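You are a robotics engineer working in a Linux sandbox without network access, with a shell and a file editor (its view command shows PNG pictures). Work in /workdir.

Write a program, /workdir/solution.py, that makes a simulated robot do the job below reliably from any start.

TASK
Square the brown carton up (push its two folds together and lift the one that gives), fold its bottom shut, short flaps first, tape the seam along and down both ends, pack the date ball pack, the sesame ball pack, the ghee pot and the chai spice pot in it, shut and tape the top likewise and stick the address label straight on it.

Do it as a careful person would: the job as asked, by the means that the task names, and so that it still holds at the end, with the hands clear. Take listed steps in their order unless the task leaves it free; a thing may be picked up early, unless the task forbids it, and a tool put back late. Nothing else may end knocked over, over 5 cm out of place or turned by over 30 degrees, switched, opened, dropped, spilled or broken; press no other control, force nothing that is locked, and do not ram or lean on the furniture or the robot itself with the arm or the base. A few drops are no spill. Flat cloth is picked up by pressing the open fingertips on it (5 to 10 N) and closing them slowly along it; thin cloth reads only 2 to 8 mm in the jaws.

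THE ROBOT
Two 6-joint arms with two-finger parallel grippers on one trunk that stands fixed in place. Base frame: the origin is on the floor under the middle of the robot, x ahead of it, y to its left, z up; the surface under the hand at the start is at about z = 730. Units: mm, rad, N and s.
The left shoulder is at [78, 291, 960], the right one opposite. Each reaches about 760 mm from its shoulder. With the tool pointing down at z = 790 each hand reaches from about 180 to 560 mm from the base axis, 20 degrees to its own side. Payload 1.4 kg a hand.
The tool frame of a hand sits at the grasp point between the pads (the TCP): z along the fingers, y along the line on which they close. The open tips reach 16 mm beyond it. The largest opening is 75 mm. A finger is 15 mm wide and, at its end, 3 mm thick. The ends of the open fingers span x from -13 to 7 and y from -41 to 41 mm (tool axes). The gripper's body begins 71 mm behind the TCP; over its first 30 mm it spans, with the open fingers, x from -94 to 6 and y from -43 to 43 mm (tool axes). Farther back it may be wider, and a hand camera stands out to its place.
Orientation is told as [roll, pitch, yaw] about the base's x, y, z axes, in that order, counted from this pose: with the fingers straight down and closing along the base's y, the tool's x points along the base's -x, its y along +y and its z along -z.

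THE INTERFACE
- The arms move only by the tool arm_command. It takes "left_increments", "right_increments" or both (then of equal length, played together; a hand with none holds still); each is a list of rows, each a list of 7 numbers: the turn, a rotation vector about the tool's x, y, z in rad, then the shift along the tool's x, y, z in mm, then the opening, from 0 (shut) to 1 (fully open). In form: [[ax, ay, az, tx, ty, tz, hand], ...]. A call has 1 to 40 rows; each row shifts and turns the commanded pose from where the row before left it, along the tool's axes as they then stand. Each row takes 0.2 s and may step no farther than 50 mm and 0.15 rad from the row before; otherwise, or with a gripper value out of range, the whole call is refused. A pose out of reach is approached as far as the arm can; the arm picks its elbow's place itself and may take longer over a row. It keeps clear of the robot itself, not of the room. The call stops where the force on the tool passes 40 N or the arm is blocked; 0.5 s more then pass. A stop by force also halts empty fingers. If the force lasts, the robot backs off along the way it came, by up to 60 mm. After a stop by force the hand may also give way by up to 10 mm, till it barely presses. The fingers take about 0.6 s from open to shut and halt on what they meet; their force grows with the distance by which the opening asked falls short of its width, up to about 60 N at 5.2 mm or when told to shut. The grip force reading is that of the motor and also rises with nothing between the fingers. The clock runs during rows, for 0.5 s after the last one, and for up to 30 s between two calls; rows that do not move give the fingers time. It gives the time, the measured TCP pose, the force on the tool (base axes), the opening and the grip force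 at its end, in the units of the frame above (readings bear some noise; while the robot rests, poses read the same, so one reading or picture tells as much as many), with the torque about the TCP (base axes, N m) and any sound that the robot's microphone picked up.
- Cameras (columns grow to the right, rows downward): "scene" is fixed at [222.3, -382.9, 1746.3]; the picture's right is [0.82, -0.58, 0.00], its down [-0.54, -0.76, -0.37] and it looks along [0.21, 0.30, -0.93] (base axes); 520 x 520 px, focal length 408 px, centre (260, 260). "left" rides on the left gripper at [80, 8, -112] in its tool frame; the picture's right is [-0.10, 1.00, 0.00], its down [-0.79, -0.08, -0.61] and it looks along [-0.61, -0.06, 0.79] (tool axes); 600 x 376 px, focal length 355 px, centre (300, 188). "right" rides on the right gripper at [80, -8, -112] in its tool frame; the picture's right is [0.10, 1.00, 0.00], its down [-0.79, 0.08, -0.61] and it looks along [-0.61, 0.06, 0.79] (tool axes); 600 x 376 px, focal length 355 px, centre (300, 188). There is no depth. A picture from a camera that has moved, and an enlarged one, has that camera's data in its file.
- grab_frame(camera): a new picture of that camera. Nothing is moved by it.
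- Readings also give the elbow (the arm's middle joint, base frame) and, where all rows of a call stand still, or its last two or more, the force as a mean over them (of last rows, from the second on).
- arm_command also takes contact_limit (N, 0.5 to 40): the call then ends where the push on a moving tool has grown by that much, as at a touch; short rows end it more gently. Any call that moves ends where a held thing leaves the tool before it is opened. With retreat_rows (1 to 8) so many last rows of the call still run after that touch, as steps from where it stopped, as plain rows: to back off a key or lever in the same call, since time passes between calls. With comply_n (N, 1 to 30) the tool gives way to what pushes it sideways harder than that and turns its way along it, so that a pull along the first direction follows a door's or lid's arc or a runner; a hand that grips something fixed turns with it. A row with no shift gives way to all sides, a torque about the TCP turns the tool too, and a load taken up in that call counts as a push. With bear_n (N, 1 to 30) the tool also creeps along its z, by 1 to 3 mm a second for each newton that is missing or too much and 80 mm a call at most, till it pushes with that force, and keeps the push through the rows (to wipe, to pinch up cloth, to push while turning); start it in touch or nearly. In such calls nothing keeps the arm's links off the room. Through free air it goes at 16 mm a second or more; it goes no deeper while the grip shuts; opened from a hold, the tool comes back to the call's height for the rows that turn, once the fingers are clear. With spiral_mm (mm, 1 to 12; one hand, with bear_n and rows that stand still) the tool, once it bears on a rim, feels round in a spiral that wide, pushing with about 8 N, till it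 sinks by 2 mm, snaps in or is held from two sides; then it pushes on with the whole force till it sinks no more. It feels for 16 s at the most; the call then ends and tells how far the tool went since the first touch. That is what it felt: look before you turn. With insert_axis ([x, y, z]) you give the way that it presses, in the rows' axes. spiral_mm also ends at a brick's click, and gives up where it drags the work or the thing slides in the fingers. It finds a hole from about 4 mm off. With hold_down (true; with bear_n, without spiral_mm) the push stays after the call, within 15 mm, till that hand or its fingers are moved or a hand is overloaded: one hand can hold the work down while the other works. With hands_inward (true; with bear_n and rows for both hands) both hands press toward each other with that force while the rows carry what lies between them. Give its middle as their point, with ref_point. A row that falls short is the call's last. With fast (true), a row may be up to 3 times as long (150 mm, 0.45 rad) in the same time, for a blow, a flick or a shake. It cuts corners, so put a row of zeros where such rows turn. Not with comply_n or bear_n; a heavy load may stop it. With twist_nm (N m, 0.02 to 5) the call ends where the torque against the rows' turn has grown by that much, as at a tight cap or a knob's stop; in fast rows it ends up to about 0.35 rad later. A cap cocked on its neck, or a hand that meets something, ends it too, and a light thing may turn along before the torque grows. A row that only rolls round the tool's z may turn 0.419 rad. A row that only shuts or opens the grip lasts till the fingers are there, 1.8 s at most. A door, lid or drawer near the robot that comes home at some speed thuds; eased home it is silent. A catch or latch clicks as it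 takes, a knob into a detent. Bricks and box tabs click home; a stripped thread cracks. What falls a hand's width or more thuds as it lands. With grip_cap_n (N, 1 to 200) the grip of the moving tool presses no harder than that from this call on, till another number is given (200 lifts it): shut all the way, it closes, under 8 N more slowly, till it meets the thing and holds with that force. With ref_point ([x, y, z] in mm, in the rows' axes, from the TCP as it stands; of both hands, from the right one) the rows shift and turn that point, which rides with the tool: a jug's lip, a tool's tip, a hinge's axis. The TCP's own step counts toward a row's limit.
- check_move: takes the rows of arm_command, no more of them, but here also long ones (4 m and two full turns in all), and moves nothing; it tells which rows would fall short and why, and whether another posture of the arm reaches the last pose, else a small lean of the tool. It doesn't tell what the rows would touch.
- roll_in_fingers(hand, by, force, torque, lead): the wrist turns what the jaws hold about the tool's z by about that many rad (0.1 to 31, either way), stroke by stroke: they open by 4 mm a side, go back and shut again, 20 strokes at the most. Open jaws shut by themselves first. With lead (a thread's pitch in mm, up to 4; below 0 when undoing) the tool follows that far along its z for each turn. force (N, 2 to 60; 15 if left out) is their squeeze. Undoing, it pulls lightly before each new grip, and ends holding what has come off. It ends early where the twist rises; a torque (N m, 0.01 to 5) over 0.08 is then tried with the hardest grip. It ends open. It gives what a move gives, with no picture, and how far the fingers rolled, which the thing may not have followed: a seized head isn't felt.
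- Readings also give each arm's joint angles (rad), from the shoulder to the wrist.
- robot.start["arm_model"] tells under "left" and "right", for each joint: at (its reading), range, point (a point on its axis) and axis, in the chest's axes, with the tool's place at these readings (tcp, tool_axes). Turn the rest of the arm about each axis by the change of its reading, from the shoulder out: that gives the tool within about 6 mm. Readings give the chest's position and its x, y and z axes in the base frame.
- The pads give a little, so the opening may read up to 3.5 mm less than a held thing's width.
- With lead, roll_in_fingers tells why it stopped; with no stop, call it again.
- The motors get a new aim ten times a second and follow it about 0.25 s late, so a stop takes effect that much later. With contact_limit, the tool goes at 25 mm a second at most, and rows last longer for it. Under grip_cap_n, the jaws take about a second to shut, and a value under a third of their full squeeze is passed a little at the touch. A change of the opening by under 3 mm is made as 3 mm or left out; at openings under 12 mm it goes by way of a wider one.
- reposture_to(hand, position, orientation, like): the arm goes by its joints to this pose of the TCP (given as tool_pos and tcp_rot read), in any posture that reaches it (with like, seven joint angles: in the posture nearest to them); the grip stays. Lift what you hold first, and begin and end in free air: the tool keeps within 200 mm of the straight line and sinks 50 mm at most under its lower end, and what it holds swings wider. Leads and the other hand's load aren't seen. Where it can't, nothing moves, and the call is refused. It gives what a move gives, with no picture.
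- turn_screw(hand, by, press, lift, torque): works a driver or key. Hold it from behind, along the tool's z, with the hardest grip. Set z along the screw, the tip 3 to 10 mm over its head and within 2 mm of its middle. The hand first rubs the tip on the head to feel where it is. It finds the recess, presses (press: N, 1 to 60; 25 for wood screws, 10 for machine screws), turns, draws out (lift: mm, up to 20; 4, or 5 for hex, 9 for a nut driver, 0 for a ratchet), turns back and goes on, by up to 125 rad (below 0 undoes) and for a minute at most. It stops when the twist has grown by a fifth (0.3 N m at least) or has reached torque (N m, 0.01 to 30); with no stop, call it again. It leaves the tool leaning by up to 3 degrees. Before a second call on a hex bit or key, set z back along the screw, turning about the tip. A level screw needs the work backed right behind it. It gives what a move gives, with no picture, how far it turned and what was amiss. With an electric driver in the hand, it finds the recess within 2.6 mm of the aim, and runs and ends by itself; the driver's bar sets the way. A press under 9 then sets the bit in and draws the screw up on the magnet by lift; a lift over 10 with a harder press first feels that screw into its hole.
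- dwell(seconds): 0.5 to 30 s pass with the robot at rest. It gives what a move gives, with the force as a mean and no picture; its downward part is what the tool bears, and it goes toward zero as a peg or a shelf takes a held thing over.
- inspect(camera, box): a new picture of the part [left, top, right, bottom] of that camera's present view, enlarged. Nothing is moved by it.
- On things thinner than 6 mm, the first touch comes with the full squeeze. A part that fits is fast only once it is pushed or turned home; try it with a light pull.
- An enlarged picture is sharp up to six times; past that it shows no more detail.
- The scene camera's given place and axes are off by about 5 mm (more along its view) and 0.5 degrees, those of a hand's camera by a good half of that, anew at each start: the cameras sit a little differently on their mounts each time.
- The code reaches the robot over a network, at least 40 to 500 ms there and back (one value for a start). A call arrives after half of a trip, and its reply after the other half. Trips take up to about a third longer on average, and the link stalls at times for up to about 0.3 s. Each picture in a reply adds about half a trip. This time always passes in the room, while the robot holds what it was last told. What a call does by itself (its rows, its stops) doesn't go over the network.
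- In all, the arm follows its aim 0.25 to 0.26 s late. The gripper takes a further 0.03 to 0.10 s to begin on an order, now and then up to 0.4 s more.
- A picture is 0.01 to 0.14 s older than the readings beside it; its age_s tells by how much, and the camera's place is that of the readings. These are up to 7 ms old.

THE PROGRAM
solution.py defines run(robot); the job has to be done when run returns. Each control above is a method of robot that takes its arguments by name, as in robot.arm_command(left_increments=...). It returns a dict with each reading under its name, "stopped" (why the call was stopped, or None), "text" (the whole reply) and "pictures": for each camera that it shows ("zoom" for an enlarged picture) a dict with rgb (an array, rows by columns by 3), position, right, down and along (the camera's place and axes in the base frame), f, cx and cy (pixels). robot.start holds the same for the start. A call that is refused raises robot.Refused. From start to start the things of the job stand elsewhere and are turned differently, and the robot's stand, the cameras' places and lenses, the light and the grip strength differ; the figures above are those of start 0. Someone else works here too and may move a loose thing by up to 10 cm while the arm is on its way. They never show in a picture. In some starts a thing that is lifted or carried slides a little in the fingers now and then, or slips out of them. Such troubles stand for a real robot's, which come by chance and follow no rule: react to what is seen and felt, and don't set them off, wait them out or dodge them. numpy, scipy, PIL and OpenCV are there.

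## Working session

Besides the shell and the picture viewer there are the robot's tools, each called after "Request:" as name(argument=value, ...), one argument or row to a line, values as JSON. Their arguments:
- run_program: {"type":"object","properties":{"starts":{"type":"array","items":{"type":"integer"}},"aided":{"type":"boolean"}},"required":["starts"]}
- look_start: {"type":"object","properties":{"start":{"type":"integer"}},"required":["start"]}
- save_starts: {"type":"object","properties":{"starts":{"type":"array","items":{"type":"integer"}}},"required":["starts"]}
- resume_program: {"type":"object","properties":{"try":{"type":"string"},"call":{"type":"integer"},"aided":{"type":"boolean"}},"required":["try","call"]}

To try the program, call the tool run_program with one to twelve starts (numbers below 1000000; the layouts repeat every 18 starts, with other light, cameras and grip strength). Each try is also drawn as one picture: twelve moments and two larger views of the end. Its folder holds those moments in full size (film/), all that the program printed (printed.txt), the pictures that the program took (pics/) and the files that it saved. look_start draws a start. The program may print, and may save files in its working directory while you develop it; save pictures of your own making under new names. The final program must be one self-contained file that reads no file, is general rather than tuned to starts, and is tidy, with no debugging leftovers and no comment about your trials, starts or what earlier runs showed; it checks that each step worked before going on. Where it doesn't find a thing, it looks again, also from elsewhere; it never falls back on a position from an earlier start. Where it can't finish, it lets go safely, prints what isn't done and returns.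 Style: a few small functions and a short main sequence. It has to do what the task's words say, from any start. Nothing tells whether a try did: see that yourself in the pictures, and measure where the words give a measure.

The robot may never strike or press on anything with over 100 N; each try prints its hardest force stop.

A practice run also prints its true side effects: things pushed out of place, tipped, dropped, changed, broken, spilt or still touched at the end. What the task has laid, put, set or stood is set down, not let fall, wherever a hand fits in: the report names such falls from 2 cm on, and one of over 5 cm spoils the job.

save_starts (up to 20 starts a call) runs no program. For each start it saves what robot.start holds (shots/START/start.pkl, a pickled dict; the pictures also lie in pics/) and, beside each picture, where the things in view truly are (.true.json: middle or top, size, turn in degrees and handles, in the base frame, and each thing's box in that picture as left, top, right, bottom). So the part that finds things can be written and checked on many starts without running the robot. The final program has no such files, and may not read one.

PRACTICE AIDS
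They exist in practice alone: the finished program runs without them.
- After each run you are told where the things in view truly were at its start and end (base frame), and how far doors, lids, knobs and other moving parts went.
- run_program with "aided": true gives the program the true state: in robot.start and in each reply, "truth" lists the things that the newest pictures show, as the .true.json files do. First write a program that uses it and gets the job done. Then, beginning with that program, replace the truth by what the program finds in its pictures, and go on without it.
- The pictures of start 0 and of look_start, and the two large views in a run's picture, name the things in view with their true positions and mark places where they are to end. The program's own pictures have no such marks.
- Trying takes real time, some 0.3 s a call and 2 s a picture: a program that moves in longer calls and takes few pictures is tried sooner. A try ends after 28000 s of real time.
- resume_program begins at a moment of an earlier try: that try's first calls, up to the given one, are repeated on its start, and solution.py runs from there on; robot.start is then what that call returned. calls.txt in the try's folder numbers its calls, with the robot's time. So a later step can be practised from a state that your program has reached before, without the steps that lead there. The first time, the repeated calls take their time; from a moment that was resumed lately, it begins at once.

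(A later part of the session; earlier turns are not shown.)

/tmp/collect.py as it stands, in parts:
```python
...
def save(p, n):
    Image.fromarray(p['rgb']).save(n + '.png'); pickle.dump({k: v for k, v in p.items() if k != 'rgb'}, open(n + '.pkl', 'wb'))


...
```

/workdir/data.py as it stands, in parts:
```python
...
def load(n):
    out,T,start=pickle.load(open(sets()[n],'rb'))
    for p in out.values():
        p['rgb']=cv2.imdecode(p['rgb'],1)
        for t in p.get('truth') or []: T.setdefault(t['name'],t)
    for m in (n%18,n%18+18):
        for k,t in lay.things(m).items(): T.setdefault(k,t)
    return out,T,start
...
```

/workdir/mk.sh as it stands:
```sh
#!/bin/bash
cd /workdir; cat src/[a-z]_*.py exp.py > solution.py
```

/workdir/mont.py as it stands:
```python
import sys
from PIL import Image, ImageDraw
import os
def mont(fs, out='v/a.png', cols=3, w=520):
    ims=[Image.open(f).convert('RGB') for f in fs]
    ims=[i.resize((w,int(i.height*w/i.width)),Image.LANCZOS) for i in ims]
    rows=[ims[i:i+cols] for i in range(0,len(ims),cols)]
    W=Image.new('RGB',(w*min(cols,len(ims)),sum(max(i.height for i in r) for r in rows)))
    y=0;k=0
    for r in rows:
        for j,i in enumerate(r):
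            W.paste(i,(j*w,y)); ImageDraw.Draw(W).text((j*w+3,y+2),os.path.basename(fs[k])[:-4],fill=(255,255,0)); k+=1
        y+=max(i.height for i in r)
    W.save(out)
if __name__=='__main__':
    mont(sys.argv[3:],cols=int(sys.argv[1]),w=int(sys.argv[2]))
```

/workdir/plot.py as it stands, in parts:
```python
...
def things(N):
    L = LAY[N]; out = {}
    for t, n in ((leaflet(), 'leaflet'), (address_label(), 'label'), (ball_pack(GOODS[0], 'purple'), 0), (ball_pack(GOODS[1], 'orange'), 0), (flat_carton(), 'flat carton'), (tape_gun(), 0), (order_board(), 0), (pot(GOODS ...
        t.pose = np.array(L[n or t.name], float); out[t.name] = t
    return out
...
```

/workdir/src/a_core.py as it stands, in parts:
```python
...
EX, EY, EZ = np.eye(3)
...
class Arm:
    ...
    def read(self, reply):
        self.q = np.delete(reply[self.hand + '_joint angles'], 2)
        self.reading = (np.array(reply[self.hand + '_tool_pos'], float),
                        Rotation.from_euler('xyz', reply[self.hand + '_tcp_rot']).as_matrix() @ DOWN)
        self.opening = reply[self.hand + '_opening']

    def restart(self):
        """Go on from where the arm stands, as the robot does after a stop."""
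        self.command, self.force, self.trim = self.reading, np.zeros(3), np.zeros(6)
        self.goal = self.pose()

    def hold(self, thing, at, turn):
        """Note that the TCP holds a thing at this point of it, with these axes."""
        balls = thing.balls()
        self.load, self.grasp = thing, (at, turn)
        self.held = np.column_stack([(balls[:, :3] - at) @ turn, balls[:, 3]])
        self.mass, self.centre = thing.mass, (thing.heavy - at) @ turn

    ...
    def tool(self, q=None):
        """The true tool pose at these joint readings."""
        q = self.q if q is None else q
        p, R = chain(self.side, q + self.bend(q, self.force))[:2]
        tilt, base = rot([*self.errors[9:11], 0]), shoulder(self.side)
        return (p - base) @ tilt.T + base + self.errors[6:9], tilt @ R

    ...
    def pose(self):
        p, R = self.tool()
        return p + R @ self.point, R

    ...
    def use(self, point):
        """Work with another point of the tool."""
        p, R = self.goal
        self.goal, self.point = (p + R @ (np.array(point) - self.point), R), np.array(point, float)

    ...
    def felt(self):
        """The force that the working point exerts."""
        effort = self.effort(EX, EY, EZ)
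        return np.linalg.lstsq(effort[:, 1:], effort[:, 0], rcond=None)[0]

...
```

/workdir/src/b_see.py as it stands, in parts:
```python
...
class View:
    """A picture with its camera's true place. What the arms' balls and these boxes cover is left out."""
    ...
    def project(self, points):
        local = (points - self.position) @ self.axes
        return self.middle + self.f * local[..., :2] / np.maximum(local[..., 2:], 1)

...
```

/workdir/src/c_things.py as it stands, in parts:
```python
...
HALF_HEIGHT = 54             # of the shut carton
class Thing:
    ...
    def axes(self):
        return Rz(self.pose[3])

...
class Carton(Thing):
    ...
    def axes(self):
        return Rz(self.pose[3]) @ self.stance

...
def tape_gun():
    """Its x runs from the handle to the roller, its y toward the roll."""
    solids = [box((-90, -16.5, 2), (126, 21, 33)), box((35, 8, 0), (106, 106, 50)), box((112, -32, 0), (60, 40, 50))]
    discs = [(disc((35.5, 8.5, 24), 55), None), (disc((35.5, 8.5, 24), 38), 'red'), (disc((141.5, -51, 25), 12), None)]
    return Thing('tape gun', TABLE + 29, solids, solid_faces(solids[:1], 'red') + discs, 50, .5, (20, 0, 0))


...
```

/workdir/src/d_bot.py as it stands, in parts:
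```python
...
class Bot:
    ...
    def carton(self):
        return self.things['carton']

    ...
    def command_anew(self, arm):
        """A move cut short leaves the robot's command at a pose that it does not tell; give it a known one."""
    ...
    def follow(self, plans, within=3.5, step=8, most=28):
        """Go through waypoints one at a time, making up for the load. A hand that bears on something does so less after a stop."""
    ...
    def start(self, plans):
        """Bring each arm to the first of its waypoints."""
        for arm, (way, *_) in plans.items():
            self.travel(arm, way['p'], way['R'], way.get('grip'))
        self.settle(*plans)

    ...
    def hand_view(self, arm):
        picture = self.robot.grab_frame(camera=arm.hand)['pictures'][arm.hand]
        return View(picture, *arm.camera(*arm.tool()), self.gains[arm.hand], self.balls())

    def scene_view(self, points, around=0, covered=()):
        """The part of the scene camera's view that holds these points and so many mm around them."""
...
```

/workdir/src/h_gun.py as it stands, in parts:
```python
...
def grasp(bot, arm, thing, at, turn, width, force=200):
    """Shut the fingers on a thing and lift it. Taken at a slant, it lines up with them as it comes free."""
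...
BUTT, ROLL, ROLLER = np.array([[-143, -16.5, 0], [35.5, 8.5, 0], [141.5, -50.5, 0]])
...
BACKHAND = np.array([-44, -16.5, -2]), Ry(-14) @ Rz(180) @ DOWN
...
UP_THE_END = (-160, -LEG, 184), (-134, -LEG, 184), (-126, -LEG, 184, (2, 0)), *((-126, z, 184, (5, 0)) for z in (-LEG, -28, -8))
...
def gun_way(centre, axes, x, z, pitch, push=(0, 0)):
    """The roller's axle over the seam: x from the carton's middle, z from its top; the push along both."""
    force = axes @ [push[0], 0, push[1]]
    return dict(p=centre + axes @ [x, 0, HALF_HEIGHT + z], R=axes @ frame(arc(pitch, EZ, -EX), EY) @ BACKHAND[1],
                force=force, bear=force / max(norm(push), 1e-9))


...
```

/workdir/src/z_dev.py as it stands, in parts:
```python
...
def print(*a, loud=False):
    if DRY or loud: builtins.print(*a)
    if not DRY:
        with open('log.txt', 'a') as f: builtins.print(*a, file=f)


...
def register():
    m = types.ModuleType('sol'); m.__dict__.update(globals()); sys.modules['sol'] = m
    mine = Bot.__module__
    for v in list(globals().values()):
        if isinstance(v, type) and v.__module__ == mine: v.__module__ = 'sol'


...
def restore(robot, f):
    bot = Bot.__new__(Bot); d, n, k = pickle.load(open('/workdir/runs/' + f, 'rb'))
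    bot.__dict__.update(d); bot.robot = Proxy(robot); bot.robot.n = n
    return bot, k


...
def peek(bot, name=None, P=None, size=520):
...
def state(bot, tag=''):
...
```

```bash
cd /workdir && cat > exp.py <<'E'


def run(robot):
    register()
    bot, _ = restore(robot, '109_start275/ck10.pkl' if robot.start['clock'] < 1500 else '109_start273/ck18.pkl')
    a = bot.right
    for arm in bot.arms: arm.read(robot.start); arm.restart()
    gun = bot.things['tape gun']; a.hold(gun, *BACKHAND)
    for name in 'hs':
        tcp, R = a.tool(); at, turn = a.grasp; axes = R @ turn.T; c = tcp - axes @ at
        v = bot.hand_view(a) if name == 'h' else bot.scene_view(np.array([c]), 190)
        im = np.ascontiguousarray(v.picture['rgb']).copy(); Image.fromarray(im).save(f'{name}0.png')
        for corners, _ in a.load.faces:
            P = corners @ axes.T + c
            if ((P - v.position) @ v.axes[:, 2]).min() > 20: cv2.polylines(im, [np.int32(v.project(P) * 16)], True, (0, 255, 0), 1, cv2.LINE_AA, 4)
        Image.fromarray(im).save(f'{name}1.png')
        print(name, 'model', c, axes.T.round(2).tolist(), [t for t in bot.robot.truth if 'tape' in t['name'] or 'gun' in t['name']], loud=True)
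    print('roller', (c + axes @ ROLLER - bot.carton.centre) @ bot.carton.axes, bot.carton.pose, loud=True)
    pickle.dump((bot.hand_view(a), tcp, R), open('hv.pkl', 'wb'))
    state(bot)
E
./mk.sh; grep -n "" runs/111_start275/calls.txt | head -3; ls runs/111_start275
```

```text
1:1 2.4 s arm_command
2:2 9.0 s arm_command
3:3 9.3 s inspect
calls.txt
film
film.png
left.png
log.txt
pics
printed.txt
right.png
solution.py
zoom.png
```

Request:
resume_program(
  try="109_start273",
  call=1014,
  aided=true,
)

```text
start 273: the program ran to its end; ended at 1836 s after 3 calls; force stops 0; side effects: post carton back top is still touched; post carton front top is still touched; post gun is still touched; picture: runs/113_start273/film.png
truly, at the start (base frame, mm): brown carton middle [362.0, -220.0, 732.0], turned -112.0 degrees; date ball pack middle [320.0, 30.0, 761.0], turned -167.0 degrees; brown carton inside top [321.0, -204.0, 808.0], turned -112.0 degrees; sesame ball pack middle [301.0, 113.0, 761.0], turned -167.0 degrees; ghee pot middle [324.0, 216.0, 763.0], turned -167.0 degrees; chai spice pot middle [236.0, 196.0, 761.0], turned -167.0 degrees; address label middle [545.0, -45.0, 805.0], turned -102.0 degrees; order board middle [297.0, 128.0, 736.0], turned -167.0 degrees; brown carton left bottom flap middle [297.0, -156.0, 738.0], turned to 0.0 degrees (shut 90.0, open 0.0); brown carton front bottom flap middle [280.0, -187.0, 732.0], turned to 0.0 degrees (shut 90.0, open 0.0); brown carton left wall middle [375.0, -188.0, 738.0], turned to 2.0 degrees (shut 90.0, open 0.0); brown carton back bottom flap middle [224.0, -326.0, 741.0], turned to 0.0 degrees (shut 90.0, open 0.0); brown carton back wall middle [306.0, -359.0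, 741.0], turned to 178.0 degrees (shut 90.0, open 0.0); brown carton left top flap middle [454.0, -219.0, 738.0], turned to 0.0 degrees (shut 90.0, open 0.0); label feeder middle [570.0, -51.0, 767.0], turned -102.0 degrees; brown carton front top flap middle [445.0, -253.0, 732.0], turned to 0.0 degrees (shut 90.0, open 0.0)
truly, at the end (base frame, mm): brown carton middle [486.0, -145.0, 782.0], turned -50.0 degrees; address label middle [545.0, -45.0, 805.0], turned -102.0 degrees; brown carton left top flap middle [383.0, -139.0, 829.0], turned to 90.0 degrees (shut 90.0, open 0.0); red tape gun middle [549.0, -339.0, 929.0], turned 115.0 degrees; brown carton front top flap middle [457.0, -170.0, 833.0], turned to 90.3 degrees (shut 90.0, open 0.0); brown carton back top flap middle [402.0, -224.0, 833.0], turned to 90.3 degrees (shut 90.0, open 0.0); brown carton back wall middle [373.0, -249.0, 782.0], turned to 92.6 degrees (shut 90.0, open 0.0); brown carton right top flap middle [475.0, -254.0, 827.0], turned to 93.3 degrees (shut 90.0, open 0.0); brown carton right wall middle [501.0, -283.0, 782.0], turned to 87.4 degrees (shut 90.0, open 0.0); carton leaflet middle [680.0, -385.0, 863.0], turned -92.0 degrees; label feeder middle [570.0, -50.0, 767.0], turned -102.0 degrees; order board middle [297.0, 128.0, 736.0], turned -167.0 degrees
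truly, parts that move: brown carton left bottom flap turns from 90 (shut) to 0 (open) degrees: 0 at the start, 0 to 0 on the way, 0 at the end; brown carton front bottom flap turns from 90 (shut) to 0 (open) degrees: 0 at the start, 0 to 0 on the way, 0 at the end; brown carton left wall turns from 90 (shut) to 0 (open) degrees: 2 at the start, 2 to 2 on the way, 2 at the end; brown carton back bottom flap turns from 90 (shut) to 0 (open) degrees: 0 at the start, 0 to 0 on the way, 0 at the end; brown carton back wall turns from 90 (shut) to 0 (open) degrees: 178 at the start, 92.5 to 178 on the way, 92.6 at the end; brown carton left top flap turns from 90 (shut) to 0 (open) degrees: 0 at the start, 0 to 90 on the way, 90 at the end; brown carton front top flap turns from 90 (shut) to 0 (open) degrees: 0 at the start, 0 to 90.3 on the way, 90.3 at the end; brown carton back top flap turns from 90 (shut) to 0 (open) degrees: 53.1 at the start, 53.1 to 90.3 on the way, 90.3 at the end
h model [ 545.  -331.9  927.3] [[-0.05, 0.07, -1.0], [0.65, -0.76, -0.09], [-0.76, -0.65, -0.01]] [{'name': 'red tape gun', 'centre': [549.0, -339.0, 929.0], 'size': [307.0, 125.0, 58.0], 'yaw': 115.0, 'tilt': 91, 'foot_top_z': [771.0, 1087.0], 'handles': [[541.0, -332.0, 1024.0]]}]
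s model [ 545.  -331.9  927.3] [[-0.05, 0.07, -1.0], [0.65, -0.76, -0.09], [-0.76, -0.65, -0.01]] [{'name': 'red tape gun', 'centre': [549.0, -339.0, 929.0], 'size': [307.0, 125.0, 58.0], 'yaw': 115.0, 'tilt': 91, 'foot_top_z': [771.0, 1087.0], 'handles': [[541.0, -332.0, 1024.0]]}]
roller [-121.8    9.     8.8] [ 425.  -191.   782.   135.1]
```

```bash
cd /workdir && python3 mont.py 2 600 runs/113_start273/h0.png runs/113_start273/h1.png runs/113_start273/s0.png runs/113_start273/s1.png; grep -n "tape\|FAILED\|!!" runs/109_start273/log.txt | cut -c1-260; cat runs/109_start273/printed.txt | cut -c1-200
```

```text
14:  see 76 tape g sure 2.3 [ 366 -557  759  -17] moved [-54  -7   0 -17]
20:  see 85 tape g sure 1.3 [ 366 -556  759  -19] moved [-1  2  0 -2]
22:  see 106 tape g sure 1.2 [ 346 -620  759  -18] moved [ 2  0  0 -1]
31:  see 166 tape g sure 1.2 [ 344 -620  759  -18] moved [-2  0  0  0]
33:  see 184 tape g sure 2.0 [ 293 -539  759   19] moved [ 1  2  0 -1]
34:#3 lay the tape gun ready @161 t389 cpu 6 m 0.06r[ 252 -216  960] s 999 g 44 
64:  see 455 tape g sure 2.0 [ 294 -539  759   20] moved [0 0 0 1]
68:  tape  R-125,-49 R-124,-34 R-126,-9 R-101,8 R-82,9 R-46,10 R-22,9 RR17,9 R32,9 RR76,9 R96,9 R103,9 R127,-15 R127,-31 R121,-50 S219,-5
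69:#10 tape the bottom @449 t1040 cpu 10 m 0.12 s 6 g 21  rips 17 snaps 1
73:  FAILED #11 @585 it does not stand that way up ['turn_over:1360', 'stand:1352']
164:  see 987 tape g sure 2.1 [ 293 -538  759   20] moved [-1  1  0  0]
172:  FAILED #18 @1103 the tape was not heard to run all the way ['tape_seam:1744']
175:Trouble while trying to tape the top: the tape was not heard to run all the way
177:  see 1114 tape g sure 2.3 [ 301 -538  759   16] moved [ 0  5  0 -4]
185:  tape  R-126,-48 R-127,-31 R-126,-9 R-102,8 R-82,8 R-43,8 R-19,9 RR16,8 R34,8 RR73,8 RR98,9 R125,-15 R125,-31 R125,-51 S220,-6
186:#18 tape the top @961 t2154 cpu 28 m 0.12 s 4 g 20  rips 17 snaps 1
187:  see 1220 tape g sure 1.9 [ 300 -536  759   14] moved [-2  1  0 -1]
189:  !! 1235 right hand out of reach, approached as far as the arm can: row 1 (row 1: the arm can't take that pose from this posture; short by 0.0 mm and 0.07 rad)
190:  see 1240 tape g sure 1.5 [ 373 -562  759  -18] moved [ 2 -1  0 -1]
191:#19 put the tape gun back @1215 t2188 cpu 5 m 0.18 s 999 g 46 
  FAILED #11 @585 it does not stand that way up ['turn_over:1360', 'stand:1352']
  FAILED #18 @1103 the tape was not heard to run all the way ['tape_seam:1744']
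END 22 @ 1316
```

View /workdir/v/a.png

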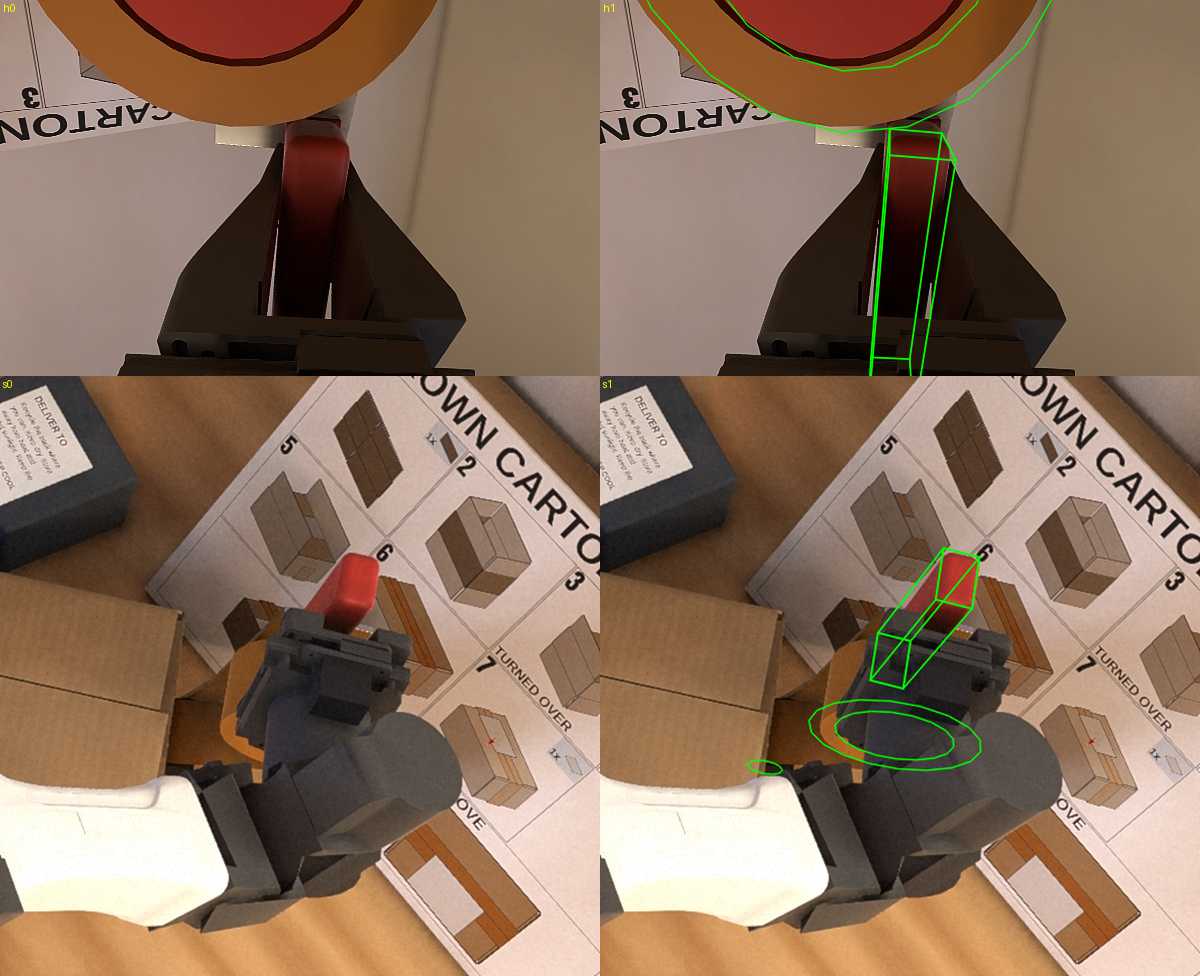

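```bash
cd /workdir; sed -n '1008,1022p' runs/109_start273/calls.txt | tr '\n' ';'; sed -n '1130,1155p' runs/109_start273/calls.txt | tr '\n' ';'; ls runs/109_start273/pics | tail -32 | tr '\n' ' '
```

```text
1008 1827.6 s arm_command;1009 1828.4 s arm_command;1010 1829.2 s arm_command;1011 1830.9 s arm_command;1012 1831.7 s arm_command;1013 1833.7 s arm_command;1014 1835.7 s arm_command;1015 1837.4 s arm_command;1016 1838.2 s arm_command;1017 1839.0 s arm_command;1018 1840.6 s arm_command;1019 1843.6 s arm_command;1020 1844.6 s arm_command;1021 1845.4 s arm_command;1022 1847.2 s arm_command;1130 2011.1 s arm_command;1131 2011.2 s inspect;1132 2011.3 s grab_frame;1133 2013.9 s arm_command;1134 2015.5 s arm_command;1135 2017.7 s arm_command;1136 2018.5 s arm_command;1137 2020.3 s arm_command;1138 2021.5 s arm_command;1139 2030.2 s arm_command;1140 2031.0 s arm_command;1141 2031.8 s arm_command;1142 2032.6 s arm_command;1143 2034.4 s arm_command;1144 2035.1 s arm_command;1145 2036.9 s arm_command;1146 2038.9 s arm_command;1147 2040.5 s arm_command;1148 2041.3 s arm_command;1149 2042.9 s arm_command;1150 2045.8 s arm_command;1151 2046.8 s arm_command;1152 2047.6 s arm_command;1153 2048.4 s arm_command;1154 2050.4 s arm_command;1155 2051.2 s arm_command;843_zoom.json 843_zoom.png 845_zoom.json 845_zoom.png 849_zoom.json 849_zoom.png 850_left.json 850_left.png 875_zoom.json 875_zoom.png 877_zoom.json 877_zoom.png 883_zoom.json 883_zoom.png 884_left.json 884_left.png 885_right.json 885_right.png 897_zoom.json 897_zoom.png 903_zoom.json 903_zoom.png 904_left.json 904_left.png 905_right.json 905_right.png 952_zoom.json 952_zoom.png 956_zoom.json 956_zoom.png 957_left.json 957_left.png 
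```

```bash
cd /workdir && cat > exp.py <<'E'


def run(robot):
    register()
    bot, _ = restore(robot, '109_start273/ck18.pkl')
    a = bot.right
    for arm in bot.arms: arm.read(robot.start); arm.restart()
    print(robot.start['text'][-300:], loud=True)
    gun = bot.things.pop('tape gun'); a.hold(gun, *BACKHAND); a.use((ROLLER - a.grasp[0]) @ a.grasp[1]); a.grip = 0
    c = bot.carton; c.pose = np.array([430, -194, 782, 130.])
    bot.command_anew(a); a.goal = a.pose()
    def go(*stop, y=0):
        way = gun_way(c.centre + y * c.axes[:, 1], c.axes, *stop); bot.heard = []
        bot.follow({a: [way]}, 3, 5); p, R = a.pose()
        bot.robot.grab_frame(camera='right'); g = [t for t in bot.robot.truth if 'gun' in t['name']][0]
        tcp, R = a.tool(); axes = R @ a.grasp[1].T; m = tcp - axes @ a.grasp[0]
        print(stop, y, 'at', (p - c.centre) @ c.axes - HALF_HEIGHT * EZ, 'felt', a.felt() @ c.axes, bot.heard, 'true-model', (g['centre'] - m) @ c.axes, (g['handles'][0] - m) @ axes, g['yaw'], g['tilt'], loud=True)
    for s in UP_THE_END[1:]: go(*s)
    go(-126, -8, 184, (8, 0)); go(-126, -28, 184, (8, 0)); go(-126, -48, 184, (8, 0))
    peek(bot, 'a'); 
E
./mk.sh
```

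```text
(no output)
```

Request:
resume_program(
  try="109_start273",
  call=1014,
  aided=true,
)

```text
start 273: the program crashed; ended at 1856 s after 22 calls; force stops 0; side effects: post carton back top is still touched; post carton front top is still touched; post gun is still touched; picture: runs/114_start273/film.png
truly, at the start (base frame, mm): brown carton middle [362.0, -220.0, 732.0], turned -112.0 degrees; date ball pack middle [320.0, 30.0, 761.0], turned -167.0 degrees; brown carton inside top [321.0, -204.0, 808.0], turned -112.0 degrees; sesame ball pack middle [301.0, 113.0, 761.0], turned -167.0 degrees; ghee pot middle [324.0, 216.0, 763.0], turned -167.0 degrees; chai spice pot middle [236.0, 196.0, 761.0], turned -167.0 degrees; address label middle [545.0, -45.0, 805.0], turned -102.0 degrees; order board middle [297.0, 128.0, 736.0], turned -167.0 degrees; brown carton left bottom flap middle [297.0, -156.0, 738.0], turned to 0.0 degrees (shut 90.0, open 0.0); brown carton front bottom flap middle [280.0, -187.0, 732.0], turned to 0.0 degrees (shut 90.0, open 0.0); brown carton left wall middle [375.0, -188.0, 738.0], turned to 2.0 degrees (shut 90.0, open 0.0); brown carton back bottom flap middle [224.0, -326.0, 741.0], turned to 0.0 degrees (shut 90.0, open 0.0); brown carton back wall middle [306.0, -359.0, 741.0], turned to 178.0 degrees (shut 90.0, open 0.0); brown carton left top flap middle [454.0, -219.0, 738.0], turned to 0.0 degrees (shut 90.0, open 0.0); label feeder middle [570.0, -51.0, 767.0], turned -102.0 degrees; brown carton front top flap middle [445.0, -253.0, 732.0], turned to 0.0 degrees (shut 90.0, open 0.0)
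truly, at the end (base frame, mm): brown carton middle [486.0, -145.0, 782.0], turned -50.0 degrees; address label middle [545.0, -45.0, 805.0], turned -102.0 degrees; brown carton left top flap middle [383.0, -139.0, 829.0], turned to 90.0 degrees (shut 90.0, open 0.0); red tape gun middle [489.0, -266.0, 951.0], turned 138.0 degrees; brown carton left wall middle [358.0, -111.0, 782.0], turned to 87.4 degrees (shut 90.0, open 0.0); brown carton front top flap middle [457.0, -170.0, 833.0], turned to 90.3 degrees (shut 90.0, open 0.0); brown carton back top flap middle [402.0, -224.0, 833.0], turned to 90.3 degrees (shut 90.0, open 0.0); brown carton back wall middle [372.0, -249.0, 782.0], turned to 92.6 degrees (shut 90.0, open 0.0); label feeder middle [570.0, -50.0, 767.0], turned -102.0 degrees; carton leaflet middle [680.0, -385.0, 863.0], turned -92.0 degrees; order board middle [297.0, 128.0, 736.0], turned -167.0 degrees
truly, parts that move: brown carton left bottom flap turns from 90 (shut) to 0 (open) degrees: 0 at the start, 0 to 0 on the way, 0 at the end; brown carton front bottom flap turns from 90 (shut) to 0 (open) degrees: 0 at the start, 0 to 0 on the way, 0 at the end; brown carton left wall turns from 90 (shut) to 0 (open) degrees: 2 at the start, 2 to 87.4 on the way, 87.4 at the end; brown carton back bottom flap turns from 90 (shut) to 0 (open) degrees: 0 at the start, 0 to 0 on the way, 0 at the end; brown carton back wall turns from 90 (shut) to 0 (open) degrees: 178 at the start, 92.6 to 178 on the way, 92.6 at the end; brown carton left top flap turns from 90 (shut) to 0 (open) degrees: 0 at the start, 0 to 90 on the way, 90 at the end; brown carton front top flap turns from 90 (shut) to 0 (open) degrees: 0 at the start, 0 to 90.3 on the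 way, 90.3 at the end; brown carton back top flap turns from 90 (shut) to 0 (open) degrees: 90.3 at the start, 90.3 to 90.3 on the way, 90.3 at the end
force: 60.5
right_joint angles: [-0.33, 0.291, 0.0, 2.033, -0.349, 0.569, -0.321]
right_elbow: [151.0, -330.9, 1213.0]
right joints allow a turn about the tool's z of: [2.269, -1.745]
chest position: [-0.2, 0.1, 960.0]
chest axes: [[1.0, 0.0, 0.0001], [0.0, 1.0, 0.0], [-0.0001, 0.0, 1.0]]
heard: rip
(-134, -48, 184) 0 at [-133.9   -1.3  -46.6] felt [ 0.1  0.5 -0.9] [] true-model [-3.3 -0.9  1.9] [-95.1 -15.1   0.1] 117.0 91
(-126, -48, 184, (2, 0)) 0 at [-122.3    1.1  -50.5] felt [ 1.6  0.2 -0.6] [] true-model [-5.3  0.9  1.3] [-95.5 -12.9   1.7] 128.0 90
(-126, -48, 184, (5, 0)) 0 at [-124.6    0.3  -47.9] felt [ 4.8  0.5 -0.6] [] true-model [-3.2  1.8  1.1] [-95.3 -14.5   2.6] 121.0 91
(-126, -28, 184, (5, 0)) 0 at [-124.9   -0.3  -29.1] felt [5.  1.9 0.9] ['rip'] true-model [-2.9  1.1  1.2] [-94.5 -13.9   1.5] 122.0 91
(-126, -8, 184, (5, 0)) 0 at [-124.7   -0.   -10.2] felt [5.1 2.3 1.5] ['rip'] true-model [-2.6  1.2  1.5] [-94.8 -13.8   2.3] 124.0 90
(-126, -8, 184, (8, 0)) 0 at [ 1.2 17.6  6.6] felt [ 0.3  0.6 -2.6] ['rip', 'snap', 'rip'] true-model [3.  1.4 1. ] [-93.9 -17.3   0.9] 140.0 89
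Traceback (most recent call last):
  File "solution.py", line 2288, in run
    go(-126, -8, 184, (8, 0)); go(-126, -28, 184, (8, 0)); go(-126, -48, 184, (8, 0))
                               ~~^^^^^^^^^^^^^^^^^^^^^^^^
  File "solution.py", line 2283, in go
    bot.follow({a: [way]}, 3, 5); p, R = a.pose()
    ~~~~~~~~~~^^^^^^^^^^^^^^^^^^
  File "solution.py", line 815, in follow
    raise HeldUp('a hand is held up')
sol.HeldUp: a hand is held up
```

```bash
cd /workdir && ls runs/109_start273/pics | grep -E "^(9[6-9][0-9]|10[0-9][0-9]|11[0-3][0-9])_.*png" | tr '\n' ' '; python3 mont.py 3 600 runs/109_start273/film/10_1936s.png runs/109_start273/pics/1000_zoom.png runs/109_start273/f1103.png; sed -n '1040,1104p' runs/109_start273/calls.txt | awk '{printf "%s:%s ", $1, $2}'
```

```text
1020_zoom.png 1021_zoom.png 1022_zoom.png 1028_zoom.png 1029_left.png 1030_right.png 1043_zoom.png 1047_zoom.png 1048_right.png 1061_zoom.png 1062_left.png 1040:1874.3 1041:1876.9 1042:1877.7 1043:1879.1 1044:1879.8 1045:1880.6 1046:1881.4 1047:1883.4 1048:1885.0 1049:1887.6 1050:1889.4 1051:1893.9 1052:1895.1 1053:1896.9 1054:1898.7 1055:1901.7 1056:1904.7 1057:1905.5 1058:1908.3 1059:1911.2 1060:1912.0 1061:1912.8 1062:1913.6 1063:1916.0 1064:1916.8 1065:1917.5 1066:1918.4 1067:1920.2 1068:1921.4 1069:1922.4 1070:1923.2 1071:1925.4 1072:1926.1 1073:1928.3 1074:1929.8 1075:1931.2 1076:1932.6 1077:1934.2 1078:1935.3 1079:1936.3 1080:1937.7 1081:1938.5 1082:1939.7 1083:1940.5 1084:1942.6 1085:1944.0 1086:1944.7 1087:1946.7 1088:1948.1 1089:1951.5 1090:1952.9 1091:1954.5 1092:1956.1 1093:1965.0 1094:1966.6 1095:1967.5 1096:1968.5 1097:1969.3 1098:1970.7 1099:1972.3 1100:1973.5 1101:1974.5 1102:1976.2 1103:1979.5 1104:1979.6 Traceback (most recent call last):
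  File "/workdir/mont.py", line 16, in <module>
    mont(sys.argv[3:],cols=int(sys.argv[1]),w=int(sys.argv[2]))
    ~~~~^^^^^^^^^^^^^^^^^^^^^^^^^^^^^^^^^^^^^^^^^^^^^^^^^^^^^^^
  File "/workdir/mont.py", line 5, in mont
    ims=[Image.open(f).convert('RGB') for f in fs]
         ~~~~~~~~~~^^^
    fp = builtins.open(filename, "rb")
FileNotFoundError: [Errno 2] No such file or directory: 'runs/109_start273/pics/1000_zoom.png'
```

View /workdir/v/a.png

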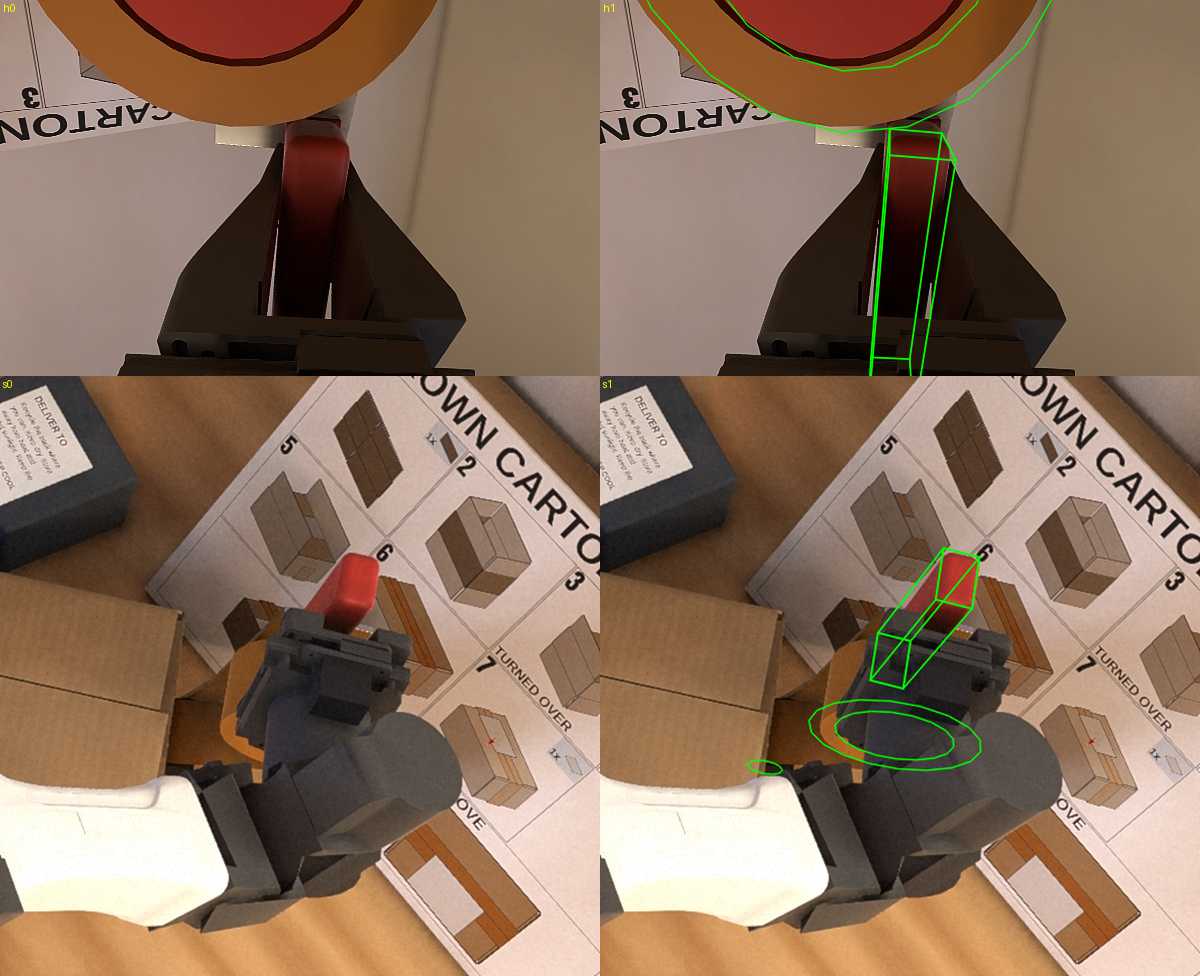

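```bash
cd /workdir && python3 - <<'E'
from PIL import Image
a=Image.open('runs/109_start273/film/10_1936s.png'); print(a.size)
E
python3 mont.py 2 750 runs/109_start273/film/10_1936s.png runs/109_start273/f1103.png runs/109_start273/fit1001.jpg runs/109_start273/fit1132.jpg
```

```text
(640, 400)
```

View /workdir/v/a.png

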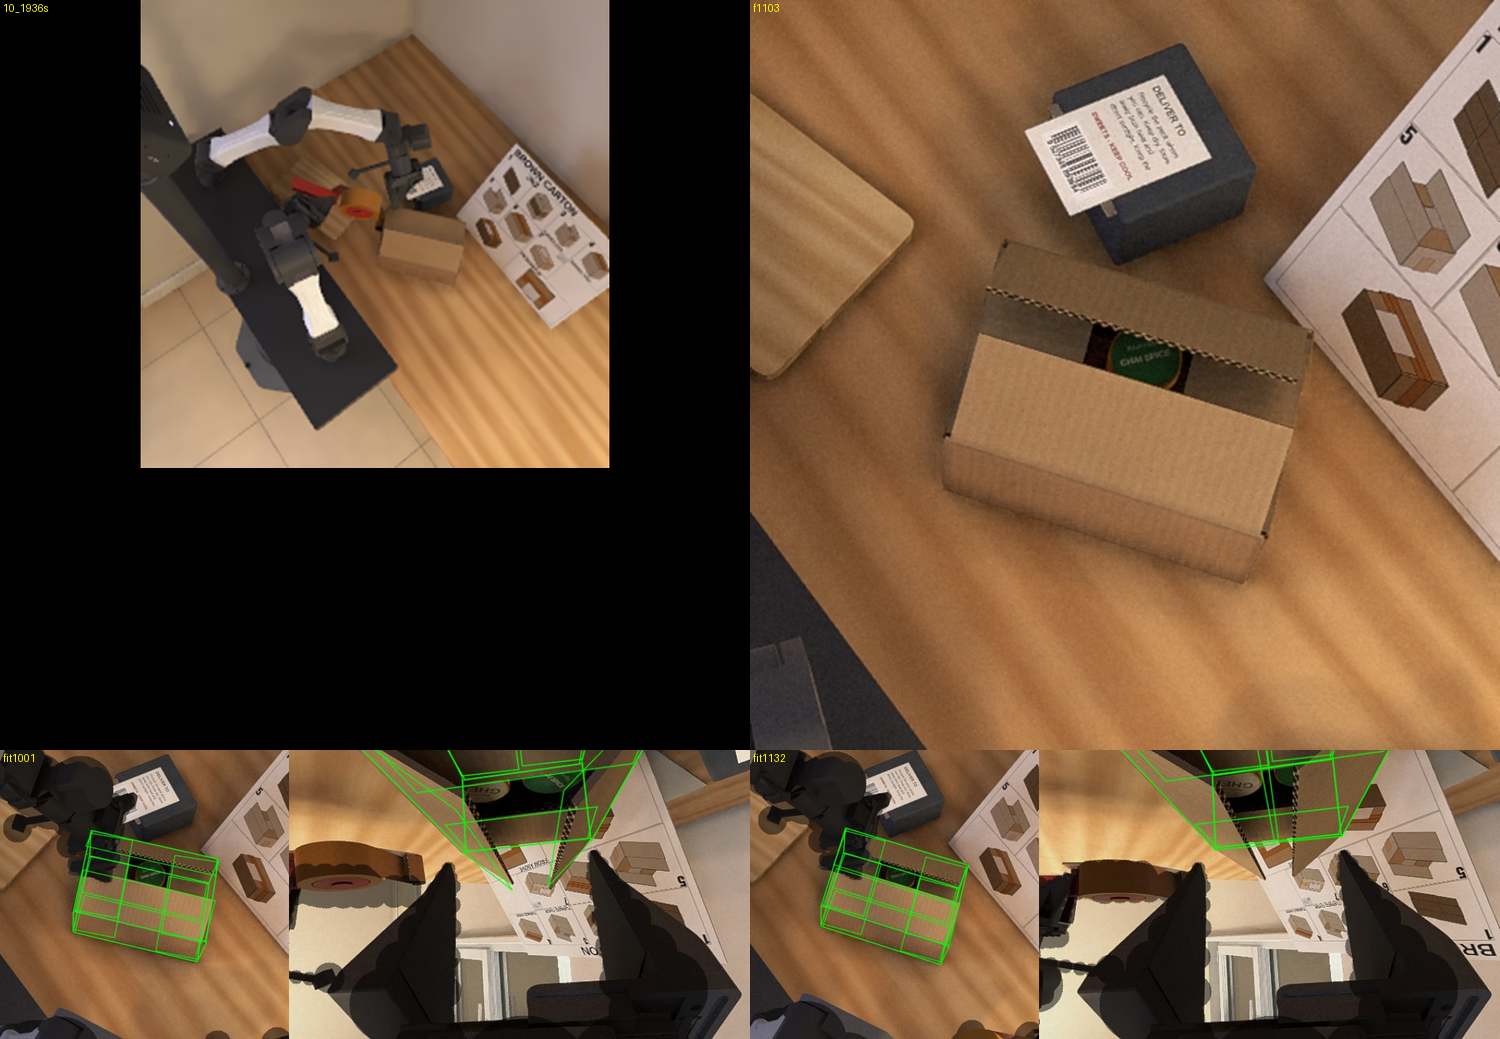

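```bash
cd /workdir && cat lib.py | head -40; cat > t.py <<'E'
from lib import *
import pickle
from PIL import Image
out=[]
for n,pose in ((1001,(293,-538,759+85,20)),(1132,(301,-538,759+85,16))):
    views,thing,p,truth=pickle.load(open(f'runs/109_start273/see{n}.pkl','rb'))
    print([t for t in truth if 'gun' in t['name']])
    jpg,intr,pos,axes,gain,free=views[1]
    im=cv2.imdecode(jpg,1); v=View(dict(rgb=im,**intr),pos,axes)
    g=tape_gun(); g.pose=np.array(pose,float); im=cv2.resize(im,None,fx=3,fy=3,interpolation=cv2.INTER_CUBIC)
    for c,_ in g.faces:
        P=c@g.axes.T+g.centre; cv2.polylines(im,[np.int32((v.project(P)+.33)*3*16)],True,(0,255,0),1,cv2.LINE_AA,4)
    out.append(im[200:700,:700])
Image.fromarray(np.hstack(out)).save('v/a.png')
E
python3 t.py
```

```text
import os, glob, pickle, sys
os.environ['OMP_NUM_THREADS'] = '1'
src = ''.join(open(f).read() for f in sorted(glob.glob('/workdir/src/[a-z]_*.py')))
exec(compile(src, '/workdir/solution.py', 'exec'), globals())
DRY = True; register()
class _R:
    start = {}; Refused = KeyError
def ck(run, k):
    d = os.path.basename(sorted(glob.glob(f'/workdir/runs/{run}*'))[0]); return restore(_R(), f'{d}/ck{k}.pkl')[0]
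def seen(f):
    vs, thing, pose, truth = pickle.load(open(f, 'rb')); views = []
    for jpg, pic, position, axes, gain, free in vs:
        v = View(dict(pic, rgb=cv2.imdecode(jpg, 1)), position, axes, gain); v.free = cv2.imdecode(free, 0); views.append(v)
    return views, thing, pose, truth
print = builtins.print
[{'name': 'red tape gun', 'centre': [293.0, -538.0, 823.0], 'size': [307.0, 125.0, 58.0], 'yaw': 20.0, 'tilt': 6, 'foot_top_z': [776.0, 870.0], 'handles': [[212.0, -587.0, 833.0]]}]
[{'name': 'red tape gun', 'centre': [300.0, -540.0, 845.0], 'size': [307.0, 125.0, 58.0], 'yaw': 15.0, 'tilt': 0, 'foot_top_z': [815.0, 875.0], 'handles': [[214.0, -580.0, 845.0]]}]
```

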